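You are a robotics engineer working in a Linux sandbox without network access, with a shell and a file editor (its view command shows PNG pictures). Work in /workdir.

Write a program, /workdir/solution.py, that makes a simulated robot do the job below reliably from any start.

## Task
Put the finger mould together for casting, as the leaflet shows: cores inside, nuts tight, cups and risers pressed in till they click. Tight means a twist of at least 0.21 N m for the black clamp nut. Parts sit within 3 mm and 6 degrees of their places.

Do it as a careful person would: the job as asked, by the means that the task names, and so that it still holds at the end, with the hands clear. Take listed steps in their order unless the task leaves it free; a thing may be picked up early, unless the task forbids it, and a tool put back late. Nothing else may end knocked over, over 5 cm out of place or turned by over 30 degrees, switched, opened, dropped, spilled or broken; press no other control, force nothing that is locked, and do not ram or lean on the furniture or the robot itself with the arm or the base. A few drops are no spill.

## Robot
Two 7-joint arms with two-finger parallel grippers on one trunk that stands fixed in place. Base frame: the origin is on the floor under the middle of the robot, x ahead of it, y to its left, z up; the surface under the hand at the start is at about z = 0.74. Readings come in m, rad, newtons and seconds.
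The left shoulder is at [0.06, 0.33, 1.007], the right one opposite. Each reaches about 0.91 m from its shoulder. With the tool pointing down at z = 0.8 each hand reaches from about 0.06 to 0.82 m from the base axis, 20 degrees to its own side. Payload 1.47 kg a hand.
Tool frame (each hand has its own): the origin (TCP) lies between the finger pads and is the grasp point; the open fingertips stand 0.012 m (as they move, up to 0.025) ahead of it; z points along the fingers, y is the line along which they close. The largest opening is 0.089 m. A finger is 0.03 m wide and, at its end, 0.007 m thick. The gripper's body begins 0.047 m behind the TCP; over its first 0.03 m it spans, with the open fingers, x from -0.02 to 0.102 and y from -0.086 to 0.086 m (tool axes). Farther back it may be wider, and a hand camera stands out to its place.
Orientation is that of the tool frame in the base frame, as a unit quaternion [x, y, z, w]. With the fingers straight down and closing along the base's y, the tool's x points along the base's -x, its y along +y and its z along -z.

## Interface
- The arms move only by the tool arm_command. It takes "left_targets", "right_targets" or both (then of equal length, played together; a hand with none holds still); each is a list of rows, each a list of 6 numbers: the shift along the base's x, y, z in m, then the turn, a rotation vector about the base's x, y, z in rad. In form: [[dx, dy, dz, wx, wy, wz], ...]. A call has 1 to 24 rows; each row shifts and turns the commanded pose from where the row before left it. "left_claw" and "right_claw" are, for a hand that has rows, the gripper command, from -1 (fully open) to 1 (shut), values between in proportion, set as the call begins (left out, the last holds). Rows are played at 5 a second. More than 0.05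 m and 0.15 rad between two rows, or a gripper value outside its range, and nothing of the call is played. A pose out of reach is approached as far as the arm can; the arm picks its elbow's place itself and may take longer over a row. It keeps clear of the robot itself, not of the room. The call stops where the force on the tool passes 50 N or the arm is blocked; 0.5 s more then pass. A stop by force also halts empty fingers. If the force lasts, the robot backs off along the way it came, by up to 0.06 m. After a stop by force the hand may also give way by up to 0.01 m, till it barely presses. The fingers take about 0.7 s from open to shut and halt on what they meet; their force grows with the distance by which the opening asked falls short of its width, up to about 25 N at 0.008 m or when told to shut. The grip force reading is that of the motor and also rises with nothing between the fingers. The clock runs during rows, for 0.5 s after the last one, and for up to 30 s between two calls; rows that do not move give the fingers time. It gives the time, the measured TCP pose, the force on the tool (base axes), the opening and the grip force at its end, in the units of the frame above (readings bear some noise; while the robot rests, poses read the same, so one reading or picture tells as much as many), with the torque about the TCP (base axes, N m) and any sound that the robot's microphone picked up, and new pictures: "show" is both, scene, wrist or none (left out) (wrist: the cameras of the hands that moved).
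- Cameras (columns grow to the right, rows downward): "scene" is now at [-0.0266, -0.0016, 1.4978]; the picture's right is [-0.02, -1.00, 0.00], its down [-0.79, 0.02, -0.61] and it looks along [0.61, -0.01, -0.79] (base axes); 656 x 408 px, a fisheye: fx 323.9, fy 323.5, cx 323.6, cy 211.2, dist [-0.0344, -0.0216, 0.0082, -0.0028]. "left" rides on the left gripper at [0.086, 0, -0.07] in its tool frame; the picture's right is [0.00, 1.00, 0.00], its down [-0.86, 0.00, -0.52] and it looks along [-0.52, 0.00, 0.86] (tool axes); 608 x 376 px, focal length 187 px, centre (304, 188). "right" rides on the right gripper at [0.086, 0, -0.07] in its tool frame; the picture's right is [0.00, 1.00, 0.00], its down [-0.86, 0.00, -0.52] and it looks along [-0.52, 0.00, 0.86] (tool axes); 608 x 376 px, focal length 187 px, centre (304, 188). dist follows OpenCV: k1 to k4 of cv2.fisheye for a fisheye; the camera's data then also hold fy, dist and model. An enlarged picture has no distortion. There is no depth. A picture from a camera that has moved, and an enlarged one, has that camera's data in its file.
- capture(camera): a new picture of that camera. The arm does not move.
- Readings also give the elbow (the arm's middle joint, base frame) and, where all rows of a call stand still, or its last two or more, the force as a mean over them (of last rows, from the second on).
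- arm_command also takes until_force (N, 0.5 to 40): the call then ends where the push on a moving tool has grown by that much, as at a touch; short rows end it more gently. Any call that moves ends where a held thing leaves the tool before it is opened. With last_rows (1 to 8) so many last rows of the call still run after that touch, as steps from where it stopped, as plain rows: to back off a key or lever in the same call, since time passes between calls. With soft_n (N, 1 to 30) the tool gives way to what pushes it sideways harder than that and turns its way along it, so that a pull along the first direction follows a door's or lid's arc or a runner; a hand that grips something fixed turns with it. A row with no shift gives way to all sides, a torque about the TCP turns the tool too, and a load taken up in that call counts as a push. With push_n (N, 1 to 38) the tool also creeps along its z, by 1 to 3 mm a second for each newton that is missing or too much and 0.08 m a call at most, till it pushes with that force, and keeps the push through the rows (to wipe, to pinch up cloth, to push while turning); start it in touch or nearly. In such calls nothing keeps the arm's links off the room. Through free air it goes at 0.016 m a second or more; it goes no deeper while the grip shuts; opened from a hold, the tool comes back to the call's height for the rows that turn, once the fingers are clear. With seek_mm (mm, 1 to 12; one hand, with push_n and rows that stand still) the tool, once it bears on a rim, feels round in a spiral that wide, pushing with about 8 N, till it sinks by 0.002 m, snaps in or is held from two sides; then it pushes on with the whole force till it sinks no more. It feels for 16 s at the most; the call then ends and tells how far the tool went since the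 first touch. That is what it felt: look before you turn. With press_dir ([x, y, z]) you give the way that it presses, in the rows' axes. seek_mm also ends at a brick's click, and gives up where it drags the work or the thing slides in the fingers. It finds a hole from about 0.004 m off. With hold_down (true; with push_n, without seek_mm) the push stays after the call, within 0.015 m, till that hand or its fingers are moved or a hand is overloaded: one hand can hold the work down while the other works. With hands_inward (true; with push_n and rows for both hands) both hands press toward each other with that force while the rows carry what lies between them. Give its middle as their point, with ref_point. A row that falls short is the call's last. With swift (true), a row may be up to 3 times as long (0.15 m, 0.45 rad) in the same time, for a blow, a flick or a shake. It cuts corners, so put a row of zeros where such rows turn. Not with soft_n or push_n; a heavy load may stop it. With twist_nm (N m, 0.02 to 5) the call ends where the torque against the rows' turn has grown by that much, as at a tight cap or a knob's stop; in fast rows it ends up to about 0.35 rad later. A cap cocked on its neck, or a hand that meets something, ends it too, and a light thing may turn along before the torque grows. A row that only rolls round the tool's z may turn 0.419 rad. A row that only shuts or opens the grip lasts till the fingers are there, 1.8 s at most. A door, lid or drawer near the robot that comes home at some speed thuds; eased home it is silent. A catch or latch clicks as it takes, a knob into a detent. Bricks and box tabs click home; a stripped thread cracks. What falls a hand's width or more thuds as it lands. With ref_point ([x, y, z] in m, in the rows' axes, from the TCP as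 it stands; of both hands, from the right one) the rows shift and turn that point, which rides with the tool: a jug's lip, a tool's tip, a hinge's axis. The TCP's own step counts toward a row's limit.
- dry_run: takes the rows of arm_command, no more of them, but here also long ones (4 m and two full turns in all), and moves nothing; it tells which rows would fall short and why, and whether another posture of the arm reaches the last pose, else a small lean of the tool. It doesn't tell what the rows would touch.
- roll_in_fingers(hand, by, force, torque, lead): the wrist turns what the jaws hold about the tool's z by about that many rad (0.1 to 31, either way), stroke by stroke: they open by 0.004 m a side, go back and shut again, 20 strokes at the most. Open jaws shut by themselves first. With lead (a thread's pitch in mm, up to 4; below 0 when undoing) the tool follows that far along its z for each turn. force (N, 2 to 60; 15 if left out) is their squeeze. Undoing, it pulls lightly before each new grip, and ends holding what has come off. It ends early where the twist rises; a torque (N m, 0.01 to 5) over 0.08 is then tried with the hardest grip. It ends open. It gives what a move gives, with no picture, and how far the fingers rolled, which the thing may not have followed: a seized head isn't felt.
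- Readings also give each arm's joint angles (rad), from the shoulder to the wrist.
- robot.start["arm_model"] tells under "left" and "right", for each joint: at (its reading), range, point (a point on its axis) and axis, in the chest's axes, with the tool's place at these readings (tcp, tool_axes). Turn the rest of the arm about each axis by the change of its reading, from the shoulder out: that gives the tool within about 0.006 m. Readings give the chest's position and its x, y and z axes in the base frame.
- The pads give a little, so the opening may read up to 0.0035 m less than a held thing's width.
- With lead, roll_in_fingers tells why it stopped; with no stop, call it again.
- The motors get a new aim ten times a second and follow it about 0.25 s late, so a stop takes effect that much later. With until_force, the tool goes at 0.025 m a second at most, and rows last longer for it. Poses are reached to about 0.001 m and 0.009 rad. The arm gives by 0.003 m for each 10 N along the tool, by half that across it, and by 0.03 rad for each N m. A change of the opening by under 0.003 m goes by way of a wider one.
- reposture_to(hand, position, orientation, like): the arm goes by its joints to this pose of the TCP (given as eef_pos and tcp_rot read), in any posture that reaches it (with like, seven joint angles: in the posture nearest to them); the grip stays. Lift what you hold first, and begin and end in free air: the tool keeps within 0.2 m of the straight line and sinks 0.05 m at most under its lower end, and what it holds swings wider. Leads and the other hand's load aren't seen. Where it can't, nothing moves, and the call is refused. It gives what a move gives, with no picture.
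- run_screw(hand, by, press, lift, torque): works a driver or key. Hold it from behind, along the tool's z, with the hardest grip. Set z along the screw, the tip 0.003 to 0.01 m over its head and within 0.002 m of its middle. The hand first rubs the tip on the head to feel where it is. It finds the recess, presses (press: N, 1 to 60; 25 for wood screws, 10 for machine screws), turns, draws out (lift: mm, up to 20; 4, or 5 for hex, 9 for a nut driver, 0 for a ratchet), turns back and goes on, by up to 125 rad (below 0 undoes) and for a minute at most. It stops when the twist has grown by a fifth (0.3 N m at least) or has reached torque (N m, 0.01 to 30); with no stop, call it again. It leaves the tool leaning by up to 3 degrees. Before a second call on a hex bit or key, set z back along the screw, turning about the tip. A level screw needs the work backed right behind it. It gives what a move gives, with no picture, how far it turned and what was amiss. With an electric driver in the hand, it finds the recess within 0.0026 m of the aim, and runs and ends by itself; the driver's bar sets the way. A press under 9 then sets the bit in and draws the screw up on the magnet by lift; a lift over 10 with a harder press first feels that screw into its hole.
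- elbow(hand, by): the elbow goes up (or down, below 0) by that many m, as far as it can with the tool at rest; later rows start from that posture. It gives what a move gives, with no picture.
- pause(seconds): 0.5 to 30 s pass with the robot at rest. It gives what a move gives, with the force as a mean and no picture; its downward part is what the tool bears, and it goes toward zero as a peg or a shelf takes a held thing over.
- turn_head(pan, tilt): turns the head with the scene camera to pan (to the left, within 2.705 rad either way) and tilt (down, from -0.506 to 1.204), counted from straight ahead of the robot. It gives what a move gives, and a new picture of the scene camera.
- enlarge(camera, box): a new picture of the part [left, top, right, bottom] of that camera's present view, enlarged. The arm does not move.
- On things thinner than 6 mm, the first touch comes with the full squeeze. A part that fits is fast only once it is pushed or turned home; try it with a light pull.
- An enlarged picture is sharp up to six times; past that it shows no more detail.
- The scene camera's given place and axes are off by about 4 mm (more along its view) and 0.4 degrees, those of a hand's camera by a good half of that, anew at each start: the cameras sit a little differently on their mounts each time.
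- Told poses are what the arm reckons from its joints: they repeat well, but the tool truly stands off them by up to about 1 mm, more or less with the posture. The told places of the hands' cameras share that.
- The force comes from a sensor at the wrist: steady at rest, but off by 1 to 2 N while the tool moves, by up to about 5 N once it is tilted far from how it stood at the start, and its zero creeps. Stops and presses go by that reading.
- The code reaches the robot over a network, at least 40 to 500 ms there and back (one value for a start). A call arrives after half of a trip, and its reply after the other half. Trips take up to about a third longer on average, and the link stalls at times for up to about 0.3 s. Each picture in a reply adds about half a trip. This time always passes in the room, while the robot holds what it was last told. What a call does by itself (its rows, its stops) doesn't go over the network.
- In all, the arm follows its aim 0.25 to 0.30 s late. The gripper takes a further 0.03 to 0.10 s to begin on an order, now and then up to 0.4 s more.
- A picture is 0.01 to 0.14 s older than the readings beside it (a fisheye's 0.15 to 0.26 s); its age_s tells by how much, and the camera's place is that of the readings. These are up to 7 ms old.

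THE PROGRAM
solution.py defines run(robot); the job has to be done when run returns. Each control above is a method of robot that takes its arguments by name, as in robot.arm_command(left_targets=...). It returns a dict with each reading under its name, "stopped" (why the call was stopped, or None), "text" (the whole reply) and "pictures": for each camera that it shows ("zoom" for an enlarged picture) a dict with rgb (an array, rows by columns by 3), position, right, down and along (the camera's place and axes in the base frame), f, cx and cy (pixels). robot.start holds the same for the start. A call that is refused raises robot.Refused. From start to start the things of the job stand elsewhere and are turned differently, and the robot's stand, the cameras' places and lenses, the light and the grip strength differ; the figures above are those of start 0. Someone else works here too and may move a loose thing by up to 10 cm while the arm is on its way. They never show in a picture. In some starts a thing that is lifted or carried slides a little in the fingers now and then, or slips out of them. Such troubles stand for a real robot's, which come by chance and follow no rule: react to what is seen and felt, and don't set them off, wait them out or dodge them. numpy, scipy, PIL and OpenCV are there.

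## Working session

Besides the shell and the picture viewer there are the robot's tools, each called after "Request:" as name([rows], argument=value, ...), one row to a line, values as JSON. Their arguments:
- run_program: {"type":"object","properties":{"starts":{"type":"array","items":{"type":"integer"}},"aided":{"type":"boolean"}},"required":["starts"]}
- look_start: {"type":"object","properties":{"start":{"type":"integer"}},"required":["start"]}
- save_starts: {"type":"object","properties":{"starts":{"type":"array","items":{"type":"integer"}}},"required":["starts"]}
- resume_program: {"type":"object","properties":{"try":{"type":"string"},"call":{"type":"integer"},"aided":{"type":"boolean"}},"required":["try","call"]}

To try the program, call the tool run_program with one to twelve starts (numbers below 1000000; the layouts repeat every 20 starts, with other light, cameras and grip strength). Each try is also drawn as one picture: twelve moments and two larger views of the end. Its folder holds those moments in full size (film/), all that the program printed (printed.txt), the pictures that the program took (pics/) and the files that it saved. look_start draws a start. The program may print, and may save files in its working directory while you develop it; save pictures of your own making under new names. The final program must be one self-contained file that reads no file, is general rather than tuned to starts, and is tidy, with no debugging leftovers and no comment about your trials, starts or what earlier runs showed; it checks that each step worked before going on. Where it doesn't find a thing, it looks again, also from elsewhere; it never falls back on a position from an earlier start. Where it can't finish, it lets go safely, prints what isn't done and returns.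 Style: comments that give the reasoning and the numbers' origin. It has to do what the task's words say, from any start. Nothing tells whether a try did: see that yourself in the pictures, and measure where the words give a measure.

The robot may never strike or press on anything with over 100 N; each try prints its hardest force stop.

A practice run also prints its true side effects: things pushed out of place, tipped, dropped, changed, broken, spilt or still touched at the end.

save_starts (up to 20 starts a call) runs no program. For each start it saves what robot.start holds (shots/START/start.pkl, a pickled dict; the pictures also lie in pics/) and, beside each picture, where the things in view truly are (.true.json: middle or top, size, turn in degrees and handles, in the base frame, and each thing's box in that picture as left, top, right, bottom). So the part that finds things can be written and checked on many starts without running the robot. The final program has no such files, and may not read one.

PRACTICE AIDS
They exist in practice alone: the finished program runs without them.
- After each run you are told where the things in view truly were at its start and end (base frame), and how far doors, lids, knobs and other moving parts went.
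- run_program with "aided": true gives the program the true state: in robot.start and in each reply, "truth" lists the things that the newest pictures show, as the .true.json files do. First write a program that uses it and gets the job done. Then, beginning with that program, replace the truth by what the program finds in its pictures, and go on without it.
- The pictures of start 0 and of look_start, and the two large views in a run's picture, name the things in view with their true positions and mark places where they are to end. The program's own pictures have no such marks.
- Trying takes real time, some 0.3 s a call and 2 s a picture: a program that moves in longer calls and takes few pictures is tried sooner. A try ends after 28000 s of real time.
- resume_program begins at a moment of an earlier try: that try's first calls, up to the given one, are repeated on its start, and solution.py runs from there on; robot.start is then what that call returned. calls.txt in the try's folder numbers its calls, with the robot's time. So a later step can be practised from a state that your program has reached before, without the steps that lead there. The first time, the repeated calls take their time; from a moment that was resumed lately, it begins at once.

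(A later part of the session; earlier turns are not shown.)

```bash
cd /workdir; ls; wc -l src/*.py
```

```text
dev
pics
runs
shots
solution.py
src
start0
    92 src/a_geometry.py
   256 src/b_shapes.py
   203 src/c_vision.py
   317 src/d_find.py
   282 src/e_arm.py
   175 src/f_plan.py
   306 src/g_room.py
   348 src/h_job.py
  1979 total
```

```bash
cd /workdir; cat src/a_geometry.py src/b_shapes.py
```

```text
from functools import cached_property, lru_cache
from itertools import permutations, product

import cv2
import numpy as np
from scipy import ndimage, optimize
from scipy.spatial.transform import Rotation

MM = 0.001
EX, EY, EZ = np.eye(3)
TABLE = 0.740


# ---------------------------------------------------------------------------
# Poses are 4 x 4 matrices, in metres, in the base frame unless named otherwise.
# ---------------------------------------------------------------------------

def unit(v):
    v = np.asarray(v, float)
    return v / np.maximum(np.linalg.norm(v, axis=-1, keepdims=True), 1e-12)


def dot(a, b):
    return np.sum(a * b, -1, keepdims=True)


def turn(rotvec):
    return cv2.Rodrigues(np.asarray(rotvec, float))[0]


def rotvec(R):
    return Rotation.from_matrix(R).as_rotvec()


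def pose(p=(0, 0, 0), R=np.eye(3)):
    T = np.eye(4)
    T[:3, :3], T[:3, 3] = R, p
    return T


def flat(x, y, z, yaw=0.0):
    return pose((x, y, z), turn(EZ * yaw))


def inverse(T):
    return pose(-T[:3, :3].T @ T[:3, 3], T[:3, :3].T)


def carry(T, points):
    return np.asarray(points) @ T[:3, :3].T + T[:3, 3]


def carry_each(poses, points):
    return points @ np.swapaxes(poses[:, :3, :3], 1, 2) + poses[:, None, :3, 3]


def shifted(T, by):
    return pose(T[:3, 3] + by, T[:3, :3])


def turned(T, by, about=None):
    about = T[:3, 3] if about is None else about
    R = turn(by)
    return pose(about + R @ (T[:3, 3] - about), R @ T[:3, :3])


def yaw_of(T):
    return np.arctan2(T[1, 0], T[0, 0])


def wrap(angle):
    return (angle + np.pi) % (2 * np.pi) - np.pi


def heading(angle):
    return np.array([np.cos(angle), np.sin(angle), 0.0])


def slid(T, point, eye, rise):
    """T moved along the eye's line of sight to point, until it stands higher by rise."""
    return shifted(T, (point - eye) * rise / (point[2] - eye[2]))


def between(a, b):
    """The smallest turn, as a rotation vector, that takes direction a to b."""
    axis = np.cross(a, b)
    return unit(axis) * np.arctan2(np.linalg.norm(axis), np.dot(a, b))


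def gap(A, B):
    """Distance and angle between two poses."""
    return np.linalg.norm(A[:3, 3] - B[:3, 3]), np.linalg.norm(rotvec(A[:3, :3] @ B[:3, :3].T))


# ---------------------------------------------------------------------------
# Solids. Their sizes are given in mm; they were measured in calibrated close
# views of the parts.
# ---------------------------------------------------------------------------

class Prism:
    """A convex outline (anticlockwise) drawn out along one axis; its edges may be rounded."""

    def __init__(self, outline, span, axis=2, rounding=0.0, corner=0.0):
        order = np.roll(np.arange(3), 2 - axis)
        lift = lambda u, v, w: np.array([u, v, w])[np.argsort(order)] * MM
        low = np.array([lift(u, v, span[0]) for u, v in outline])
        high = np.array([lift(u, v, span[1]) for u, v in outline])
        along = np.eye(3)[axis]
        sides = unit(np.cross(np.roll(low, -1, 0) - low, along))
        self.normals = np.vstack([sides, along, -along])
        self.offsets = np.r_[np.sum(sides * low, 1), span[1] * MM, -span[0] * MM]
        self.corners = np.vstack([low, high])
        self.rounding, self.corner = rounding * MM, corner * MM
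        self.edges = []
        for i in range(len(low)):
            j = (i + 1) % len(low)
            self.edges += [(low[i], low[j], sides[i], -along), (high[i], high[j], sides[i], along)]
            if not corner:
                self.edges.append((low[j], high[j], sides[i], sides[j]))

    def distance(self, points):
        """Negative inside; outside it is short of the truth near the edges only."""
        return np.max(points @ self.normals.T - self.offsets, -1)

    def roof(self, feet, up):
        """How far along up each line from feet leaves the solid; -1 where it misses."""
        slope = self.normals @ up
        meet = (self.offsets - feet @ self.normals.T) / np.where(np.abs(slope) < 1e-9, 1e-9, slope)
        top = meet[..., slope > -1e-9].min(-1)
        return np.where(top >= meet[..., slope <= -1e-9].max(-1), top, -1)

    def samples(self, step):
        """Rows of edge point, tangent, the two faces' normals and the rounding."""
        rows = []
        for a, b, n1, n2 in self.edges:
            length = np.linalg.norm(b - a) - 2 * max(self.corner, self.rounding)
            count = max(1, round(length / step))
            t = unit(b - a)
            inward = (n1 + n2) * self.rounding / (1 + n1 @ n2)
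            for s in ((np.arange(count) + 0.5) / count - 0.5) * length:
                rows.append(np.r_[(a + b) / 2 + s * t - inward, t, n1, n2, self.rounding])
        return np.array(rows)


def box(x, y, z, **finish):
    return Prism([(x[0], y[0]), (x[1], y[0]), (x[1], y[1]), (x[0], y[1])], z, **finish)


def hexagon_bar(width, flat_width, height, span):
    outline = [(0, -width / 2), (height / 2, -flat_width / 2), (height / 2, flat_width / 2),
               (0, width / 2), (-height / 2, flat_width / 2), (-height / 2, -flat_width / 2)]
    return Prism(outline, span, axis=1)


class Lathe:
    """A round solid: (radius, height) pairs from the bottom up, about an upright axis."""

    def __init__(self, profile, at=(0, 0)):
        self.radii, self.heights = np.array(profile, float).T * MM
        self.at = np.r_[at, 0] * MM
        r = self.radii.max()
        self.corners = self.at + [[x, y, z] for z in self.heights[[0, -1]] for x in (-r, r) for y in (-r, r)]

    def distance(self, points):
        p = points - self.at
        radial = np.hypot(p[..., 0], p[..., 1]) - np.interp(p[..., 2], self.heights, self.radii)
        return np.maximum(radial, np.maximum(self.heights[0] - p[..., 2], p[..., 2] - self.heights[-1]))

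    def roof(self, feet, up):
        levels = (self.corners - feet[0, 0]) @ up
        top = np.full(feet.shape[:2], -1.0)
        for level in np.arange(levels.min(), levels.max() + 0.5 * MM, 0.5 * MM):
            top[self.distance(feet + level * up) < 0.1 * MM] = level
        return top

    def flanks(self, eye, step):
        """Points and tangents of the two lines along which the eye's rays graze each cone."""
        e = eye - self.at
        reach, azimuth = np.hypot(e[0], e[1]), np.arctan2(e[1], e[0])
        rows = []
        for r0, r1, z0, z1 in zip(self.radii, self.radii[1:], self.heights, self.heights[1:]):
            if z1 - z0 < MM:
                continue
            slope = (r1 - r0) / (z1 - z0)
            cosine = (r0 + slope * (e[2] - z0)) / max(reach, 1e-9)
            if abs(cosine) < 1:
                count = max(1, round((z1 - z0) / step))
                s = (np.arange(count)[:, None] + 0.5) / count
                for side in (-1, 1):
                    out = heading(azimuth + side * np.arccos(cosine))
                    run = out * (r1 - r0) + EZ * (z1 - z0)
                    points = self.at + out * r0 + EZ * z0 + s * run
                    rows.append(np.hstack([points, np.tile(unit(run), (count, 1))]))
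        return rows


def ring(x, y, z, radius, step):
    count = max(12, round(2 * np.pi * radius * MM / step))
    a = 2 * np.pi * (np.arange(count) + 0.5) / count
    c, s = np.cos(a), np.sin(a)
    return np.c_[(x + radius * c) * MM, (y + radius * s) * MM, np.full(count, z * MM), -s, c, 0 * a]


class Shape:
    """A union of solids, with sharp rims (x, y, z, radius) that show from above."""

    def __init__(self, name, solids, rims=(), paint=None, step=1.5):
        self.name, self.solids, self.paint, self.step = name, solids, paint, step * MM
        corners = np.vstack([s.corners for s in solids])
        self.low, self.high = corners.min(0), corners.max(0)
        self.middle = (self.low + self.high) / 2
        self.radius = np.linalg.norm(self.high - self.low) / 2
        self.lathes = [s for s in solids if isinstance(s, Lathe)]
        self.rims = np.vstack([ring(*r, min(self.step, 2 * MM)) for r in rims] + [np.empty((0, 6))])
        self.hoops = np.vstack([np.empty((0, 12))] + [self._hoops(s) for s in self.lathes])
        straight = np.vstack([np.empty((0, 13))] + [s.samples(self.step) for s in solids if isinstance(s, Prism)])
        # Where two solids join, an edge of one may lie in or on the other: no edge shows there.
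        tip, n1, n2 = straight[:, :3], straight[:, 6:9], straight[:, 9:12]
        tip = tip + (n1 + n2) * straight[:, 12:] / (1 + np.sum(n1 * n2, 1, keepdims=True))
        free = [self.distance(tip + 0.4 * MM * d) > 0 for d in (n1 - 0.7 * n2, n2 - 0.7 * n1)]
        self.straight = straight[free[0] & free[1]]
        self._fill()

    def _hoops(self, lathe):
        """Rows of point, tangent and both normals for the convex bends of a profile."""
        rz = np.c_[np.r_[0, lathe.radii, 0], np.r_[lathe.heights[0], lathe.heights, lathe.heights[-1]]]
        runs = unit(np.diff(rz, axis=0))
        rows = [np.empty((0, 12))]
        for (r, z), a, b in zip(rz[1:], runs, runs[1:]):
            if a[0] * b[1] - a[1] * b[0] > 0.1:
                hoop = ring(*lathe.at[:2] / MM, z / MM, r / MM, min(self.step, 1.5 * MM))
                out = np.cross(hoop[:, 3:], EZ)
                rows.append(np.hstack([hoop, out * a[1] - EZ * a[0], out * b[1] - EZ * b[0]]))
        return np.vstack(rows)

    def _fill(self):
        """Points on the skin, for clearances, and a few within, where the paint must show."""
        spacing = np.clip(self.radius / 18, 2.5 * MM, 8 * MM)
        skin = []
        for solid in self.solids:
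            low, high = solid.corners.min(0), solid.corners.max(0)
            axes = [np.linspace(a, b, int(np.ceil((b - a) / spacing)) + 1) for a, b in zip(low, high)]
            grid = np.stack(np.meshgrid(*axes), -1).reshape(-1, 3)
            if isinstance(solid, Lathe):
                out = unit((grid - solid.at) * [1, 1, 0])
                wall = np.interp(grid[:, 2], solid.heights, solid.radii)[:, None]
                outside = solid.distance(grid) > 0
                grid[outside] = (solid.at + out * wall + grid[:, 2:] * EZ)[outside]
            skin.append(grid[np.abs(solid.distance(grid)) < 0.2 * MM])
        self.skin = np.vstack(skin)
        lattice = np.random.default_rng(0).uniform(self.low, self.high, (4000, 3))
        self.body = lattice[self.distance(lattice) < -0.8 * MM][:40]

    def distance(self, points):
        return np.min([s.distance(points) for s in self.solids], 0)

    def hides(self, points, eye):
        """Whether this shape stands between each point and the eye (all in its own frame)."""
        rays = eye - points
        rays[np.abs(rays) < 1e-9] = 1e-9
        start = 0.7 * MM / np.linalg.norm(rays, axis=1)
        hidden = np.zeros(len(points), bool)
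        for solid in self.solids:
            if isinstance(solid, Prism):
                slope = rays @ solid.normals.T
                meet = (solid.offsets - 0.25 * MM - solid.rounding / 2 - points @ solid.normals.T) / (slope + 1e-12)
                enter = np.maximum(np.where(slope < 0, meet, 0).max(1), start)
                hidden |= enter < np.where(slope >= 0, meet, 1).min(1)
            else:
                meet = (solid.corners[[0, -1], None] - points) / rays
                enter, leave = np.maximum(meet.min(0).max(1), start), np.minimum(meet.max(0).min(1), 1)
                near = np.flatnonzero(enter < leave)
                t = enter[near, None] + (leave - enter)[near, None] * np.linspace(0, 1, 14)
                depth = solid.distance(points[near, None] + t[..., None] * rays[near, None])
                hidden[near] |= (depth < -0.25 * MM).any(1)
        return hidden

    def outline(self, eye):
        """The edges that show from the eye: points, tangents, and how surely each shows."""
        found = [(self.rims, 1.0)] + [(rows, 1.0) for s in self.lathes for rows in s.flanks(eye, self.step)]
        for rows, rounding in ((self.hoops, np.zeros(len(self.hoops))), (self.straight[:, :12], self.straight[:, 12])):
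            p, t, n1, n2 = np.split(rows, 4, axis=1)
            front1, front2 = np.sum((eye - p) * n1, 1) > 0, np.sum((eye - p) * n2, 1) > 0
            out = unit(np.cross(t, eye - p))
            out *= np.sign(np.sum(out * (n1 + n2), 1, keepdims=True))
            edge = np.hstack([p + out * rounding[:, None], t])
            # A sharp bend between two faces in view shows unless the light on both is alike.
            crease = front1 & front2 & (rounding == 0) & (np.sum(n1 * n2, 1) < 0.55)
            found += [(edge[front1 != front2], 1.0), (edge[crease], 0.6)]
        rows = np.vstack([r for r, _ in found])
        weight = np.concatenate([np.full(len(r), w) for r, w in found])
        seen = ~self.hides(rows[:, :3], eye)
        return rows[seen, :3], rows[seen, 3:], weight[seen]


# The mould's frame has x along the ears and y from the cores' heads to their tips;
# z = 0 is the underside of whichever part is meant.
STUDS = [(-83, 0), (83, 0)]
DOWEL_HOLES = [(-56, 42), (56, 42)]
LANES = (-34, 0, 34)
CUP_HOLES = [(x, -28) for x in LANES]
RISER_HOLES = [(x, 34) for x in LANES]
PLATE_TOP, HALF_TOP, STUD_TOP = 10, 16, 66
HALF_SOLIDS = [box((-66, 66), (-58, 58), (0, HALF_TOP), corner=5),
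               box((-102, 102), (-19, 19), (0, HALF_TOP), corner=6)]
HALF_RIMS = [(*p, HALF_TOP, 4.6) for p in STUDS] + [(*p, HALF_TOP, 5.2) for p in DOWEL_HOLES]

PLATE = Shape("clamp plate", [box((-104.8, 104.8), (-54.9, 54.9), (0, PLATE_TOP))]
              + [Lathe([(3.9, PLATE_TOP), (3.9, STUD_TOP - 1.8), (2.9, STUD_TOP)], p) for p in STUDS], step=4)
ORANGE = Shape("orange half", HALF_SOLIDS, HALF_RIMS, "orange", step=4)
GREY = Shape("grey half", HALF_SOLIDS, HALF_RIMS + [(*p, HALF_TOP, 5.1) for p in CUP_HOLES]
             + [(*p, HALF_TOP, 3.6) for p in RISER_HOLES], "grey", step=4)
DOWEL = Shape("dowel", [Lathe([(3.7, 0), (5, 2.2), (5, 33.8), (3.7, 36)])], paint="grey")
WASHER = Shape("washer", [Lathe([(14, 0), (14, 8), (13.3, 8.7)])], [(0, 0, 8.7, 4.9)], "grey")
NUT = Shape("nut", [Lathe([(8.8, 0), (8.8, 7)]), Lathe([(14.7, 7), (14.7, 19), (15.2, 19), (15.2, 19.9)]),
                    Prism([16 * heading(a)[:2] for a in (np.arange(8) + 0.5) * np.pi / 4], (7, 19))],
            [(0, 0, 19.9, 4.9)], "black")
CUP = Shape("cup", [Lathe([(3.7, 0), (5, 2), (5, 7), (8, 7), (8, 11.7), (13.45, 20.7), (13.45, 37)])],
            [(0, 0, 37, 11.9)], "grey")
RISER = Shape("riser", [Lathe([(2.4, 0), (3.45, 2), (3.45, 7.2), (6.45, 7.2), (6.45, 42.3), (5.85, 42.9)])],
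              [(0, 0, 42.9, 5.85), (0, 0, 42.9, 3.15)], "red")
# A core's frame has its origin on its axis, half way along, and y toward the tip.
CORE = Shape("core", [box((-8, 8), (-66, -50), (-6.5, 11.5), rounding=1.5),
                      hexagon_bar(10.2, 6.2, 7.8, (-50, -31)), hexagon_bar(6.2, 2.2, 7.8, (-31, 66))]
             + [box((-6.2, 6.2), (y - 2.4, y + 2.4), (-5, 5), rounding=1) for y in np.linspace(-30.6, 49.4, 8)],
             paint="blue", step=2.5)
CORE_LENGTH = 0.132

# The rack has two rails for cores and a block with a row of holes each for risers and cups.
RACK_TOP, BLOCK_TOP = 21.4, 15.7
RISER_RESTS, CUP_RESTS = ([(x, y) for y in (-60, 0, 60)] for x in (71.5, 128.5))
DOWEL_RESTS = [(-26, 0), (26, 0)]
RACK = Shape("rack", [box((-131.5, 157), (-94.5, 94.5), (0, 9.2)), box((53.4, 150.3), (-85, 85), (9.2, RACK_TOP))]
             + [box((x - 4, x + 4), (-85, 85), (9.2, 22.5)) for x in (-79.7, 22.3)],
             [(*p, RACK_TOP, 4.2) for p in RISER_RESTS] + [(*p, RACK_TOP, 5.6) for p in CUP_RESTS], step=6)
BLOCK = Shape("dowel block", [box((-50, 50), (-20, 20), (0, BLOCK_TOP))],
              [(*p, BLOCK_TOP, 5.7) for p in DOWEL_RESTS], "grey", step=3)
# Where parts may stand in those holes.
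SEATS = {(BLOCK, DOWEL): [(*p, 4) for p in DOWEL_RESTS], (RACK, CUP): [(*p, RACK_TOP - 7) for p in CUP_RESTS],
         (RACK, RISER): [(*p, RACK_TOP - 7) for p in RISER_RESTS]}

# The leaflet is a tent card; its frame has the origin in the middle of its front foot.
LEAFLET = Shape("leaflet", [Prism([(0, 0), (262, 170), (0, 300)], (-210, 210), axis=1)], step=10)

# A finger's frame has its origin in the middle of the pad's far edge, and y pointing outward.
FINGER = Shape("finger", [box((-15.5, 15.5), (0, 7), (-40, 0)),
                          Prism([(7, 0), (7, -62), (36, -62), (14, -8)], (-8, 8), axis=0)])
PALM = Shape("palm", [Prism([(-47, -22), (-47, 22), (-165, 38), (-165, -38)], (-52, 52), axis=1)])
```

```bash
cd /workdir; cat src/c_vision.py
```

```text
# ---------------------------------------------------------------------------
# Seeing: a shape is first matched roughly on a level plane, then its pose is
# fitted to the edges in one or more pictures.
# ---------------------------------------------------------------------------

# Sideways clearances by which grasps are ranked: from a close fit up to ample room.
MARGINS = np.array([0, 1.5, 3, 6, 11]) * MM


def disc(radius):
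    reach = np.arange(-int(radius), int(radius) + 1)
    return (np.hypot(*np.meshgrid(reach, reach)) <= radius + 0.01).astype(np.uint8)


def lookup(image, uv):
    uv = np.asarray(uv, np.float32)
    return cv2.remap(image, uv[..., 0], uv[..., 1], cv2.INTER_LINEAR)


def slopes(rgb, blur):
    """Each colour's slope along the columns and rows, as a share of the brightness there."""
    smooth = cv2.GaussianBlur(rgb.astype(np.float32), (0, 0), blur)
    level = cv2.blur(smooth.mean(2), (9, 9))[..., None] + 25
    # Soft shadows and shading have slopes too; taking off the wider mean leaves the sharp ones.
    sharp = smooth - 0.8 * cv2.GaussianBlur(smooth, (0, 0), 3 * blur + 1)
    return [cv2.Sobel(sharp, cv2.CV_32F, dx, 1 - dx, scale=1 / 8) / level for dx in (1, 0)]


class View:
    """An undistorted picture and the pose of its camera (right, down, along)."""

    def __init__(self, picture, stand=np.eye(4), blinds=()):
        axes = Rotation.from_matrix(np.array([picture[k] for k in ("right", "down", "along")]).T).as_matrix()
        self.told = pose(picture["position"], axes)
        self.frame = stand @ self.told
        self.rgb, self.f = picture["rgb"], picture["f"]
        self.centre = np.array([picture["cx"], picture["cy"]]) - 0.5
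        self.size = np.array(self.rgb.shape[1::-1])
        self.blinds = list(blinds)

    @cached_property
    def slopes(self):
        return slopes(self.rgb, 1.0)

    @cached_property
    def faint(self):
        """The slope that the picture's grain alone reaches."""
        return max(0.004, 3 * np.median(np.linalg.norm(self.slopes[0][::3, ::3], axis=2)))

    @property
    def eye(self):
        return self.frame[:3, 3]

    def project(self, points):
        q = (points - self.eye) @ self.frame[:3, :3]
        return self.centre + self.f * q[..., :2] / np.maximum(q[..., 2:], 1e-3)

    def on_plane(self, uv, height):
        rays = np.c_[(uv - self.centre) / self.f, np.ones(len(uv))] @ self.frame[:3, :3].T
        return self.eye + rays * (height - self.eye[2]) / rays[:, 2:]

    def holds(self, uv, margin=4):
        return np.all((uv > margin) & (uv < self.size - 1 - margin), -1)

    def hidden(self, points, others=()):
        """Whether the camera's own fingers or other things hide these points."""
        hidden = np.zeros(len(points), bool)
        for thing in [*self.blinds, *others]:
            back = inverse(thing.pose)
            hidden |= thing.shape.hides(carry(back, points), carry(back, self.eye))
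        return hidden

    def edges(self, shape, T, others=()):
        points, tangents, weight = shape.outline(carry(inverse(T), self.eye))
        points, tangents = carry(T, points), tangents @ T[:3, :3].T
        seen = self.holds(self.project(points)) & ~self.hidden(points, others)
        return points[seen], tangents[seen], weight[seen]

    def snap(self, points, tangents, reach):
        """For each model point the likeliest edge across it: normals, shifts (px), trust (0 to 1)."""
        uv = self.project(points)
        along = unit(self.project(points + 0.1 * MM * tangents) - uv)
        normal = along[:, ::-1] * [1, -1]
        step = 0.5 if reach < 8 else 1.0
        s = np.arange(-np.ceil(reach / step) - 1, np.ceil(reach / step) + 2) * step
        spots = uv[:, None] + normal[:, None] * s[:, None]
        du, dv = (sum(lookup(g, spots + k * along[:, None]) for k in (-1.5, 0, 1.5)) / 3 for g in self.slopes)
        across = np.linalg.norm(du * normal[:, :1, None] + dv * normal[:, 1:, None], axis=2)
        lengthwise = np.linalg.norm(du * along[:, :1, None] + dv * along[:, 1:, None], axis=2)
        left, mid, right = across[:, :-2], across[:, 1:-1], across[:, 2:]
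        strength = np.maximum(mid - 1.5 * lengthwise[:, 1:-1], 0) * ((mid >= left) & (mid > right))
        # Sharpening leaves weak echoes beside a strong edge; they must not count as edges.
        strength *= mid > 0.4 * ndimage.maximum_filter1d(mid, int(9 / step), axis=1)
        trust = strength ** 2 / (strength ** 2 + (1.5 * self.faint) ** 2)
        best = np.argmax(trust * strength ** 0.2 * np.exp(-(s[1:-1] / reach) ** 2), 1)
        a, b, c, trust = (v[np.arange(len(uv)), best] for v in (left, mid, right, trust))
        shift = s[1:-1][best] + step * np.clip(0.5 * (c - a) / np.maximum(2 * b - a - c, 1e-9), -1, 1)
        return normal, shift, trust


class Thing:
    """A shape at a pose, and the share of its edges that the pictures bear out. As long as it has only
    been seen from afar, eye tells from where: its place is least sure along that line."""

    def __init__(self, shape, T, score=1.0, eye=None):
        self.shape, self.pose, self.score, self.eye = shape, T, score, eye

    @property
    def middle(self):
        return carry(self.pose, self.shape.middle)

    @property
    def corners(self):
        return carry(self.pose, np.vstack([solid.corners for solid in self.shape.solids]))

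    @property
    def skin(self):
        return carry(self.pose, self.shape.skin)

    @cached_property
    def roofs(self):
        """The first cell of a 1 mm grid, and the heights of its top on that grid for each of the MARGINS."""
        def cells(points, spare):
            return (np.round(points[:, :2].min(0) / MM - spare).astype(int), np.round(points[:, :2].max(0) / MM + spare).astype(int))

        first, last = cells(self.corners, MARGINS[-1] / MM + 3)
        top = np.zeros(last - first, np.float32)
        for solid in self.shape.solids:
            low, high = cells(carry(self.pose, solid.corners), 2)
            feet = np.moveaxis(np.mgrid[low[0]:high[0], low[1]:high[1], :1][..., 0], 0, -1) * MM
            patch = top[tuple(map(slice, low - first, high - first))]
            patch[:] = np.maximum(patch, solid.roof(carry(inverse(self.pose), feet), self.pose[2, :3]))
        return first, [cv2.dilate(top, disc(margin / MM)) for margin in MARGINS]


class Terrain:
    """The height of the table and of what stands on it, as a map with 1 mm cells."""
    FIRST, SIZE = np.array([0, -800]), np.array([1000, 1700])

    def __init__(self, things):
        self.things, self.maps = things, {}

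    def map(self, level):
        if level not in self.maps:
            self.maps[level] = np.full(self.SIZE, TABLE, np.float32)
            for first, roofs in (thing.roofs for thing in self.things):
                first = first - self.FIRST
                low, high = np.clip([first, first + roofs[level].shape], 0, self.SIZE)
                if np.all(high > low):
                    patch = self.maps[level][tuple(map(slice, low, high))]
                    patch[:] = np.maximum(patch, roofs[level][tuple(map(slice, low - first, high - first))])
        return self.maps[level]

    def under(self, points, level=0):
        """The height under each point, with all things grown sideways by MARGINS[level]."""
        i, j = (np.clip(points[..., k] / MM + 0.5 - self.FIRST[k], 0, self.SIZE[k] - 1).astype(int) for k in (0, 1))
        return self.map(level)[i, j]


def fit(shape, start, views, loose, swing, reach=3 * MM, axes=np.eye(3), pivot=None, others=(), prior=None):
    """Fit a pose to the edges. loose (m) and swing (rad) tell how far, along and about the given
    axes, it may stray from the prior; reach is how far off the start's edges may be."""
    prior = start if prior is None else prior
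    pivot = shape.middle if pivot is None else pivot
    stiff = np.zeros((6, 6))
    stiff[:3, :3] = axes.T / (np.ones(3) * loose)[:, None]
    stiff[3:, 3:] = axes.T / (np.ones(3) * swing)[:, None]
    scales = [v.f / np.linalg.norm(v.eye - carry(start, shape.middle)) for v in views]
    T = start
    for stage in reach * np.array([1, 0.7, 0.45, 0.25, 0.12, 0]):
        about = carry(T, pivot)
        rows, shifts, weights, widths, shown = [], [], [], [], []
        for view, scale in zip(views, scales):
            points, tangents, weight = view.edges(shape, T, others)
            if len(points) < 8:
                continue
            width = max(stage * scale, 1.5, 0.4 * MM * scale)
            normal, shift, trust = view.snap(points, tangents, width)
            uv = view.project(points)
            pull = np.stack([np.sum((view.project(points + 1e-5 * e) - uv) * normal, 1) for e in np.eye(3)], 1) / 1e-5
            # Edges err together (blur, bevels), so a picture counts as 20 readings of 0.1 mm + 0.3 px.
            noise = 0.3 + 0.1 * MM * scale
            rows.append(np.hstack([pull, np.cross(points - about, pull)]) / noise)
            shifts.append(shift / noise)
            weights.append(weight * trust * min(1, 20 / weight.sum()))
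            widths.append(np.full(len(points), 0.4 * width / noise))
            close = np.abs(shift) < 1.0 + 0.25 * MM * scale
            shown.append([np.sum(weight * np.minimum(1, 1.4 * trust) * close), weight.sum()])
        if not rows:
            return Thing(shape, start, 0.0)
        J, r, w, c = np.vstack(rows), *map(np.concatenate, (shifts, weights, widths))
        stray = np.r_[about - carry(prior, pivot), rotvec(T[:3, :3] @ prior[:3, :3].T)]
        x = np.zeros(6)
        for tighten in (2, 1.4, 1, 1):
            W = J.T * (w / (1 + ((r - J @ x) / (c * tighten)) ** 2) ** 2)
            # A little damping keeps a weakly seen direction from leaping.
            damping = np.diag([1 / reach] * 3 + [shape.radius / reach] * 3) ** 2
            x = np.linalg.solve(W @ J + stiff.T @ stiff + damping, W @ r - stiff.T @ stiff @ stray)
        T = shifted(turned(T, x[3:], about), x[:3])
    matched, total = np.sum(shown, 0)
    return Thing(shape, T, matched / total)
```

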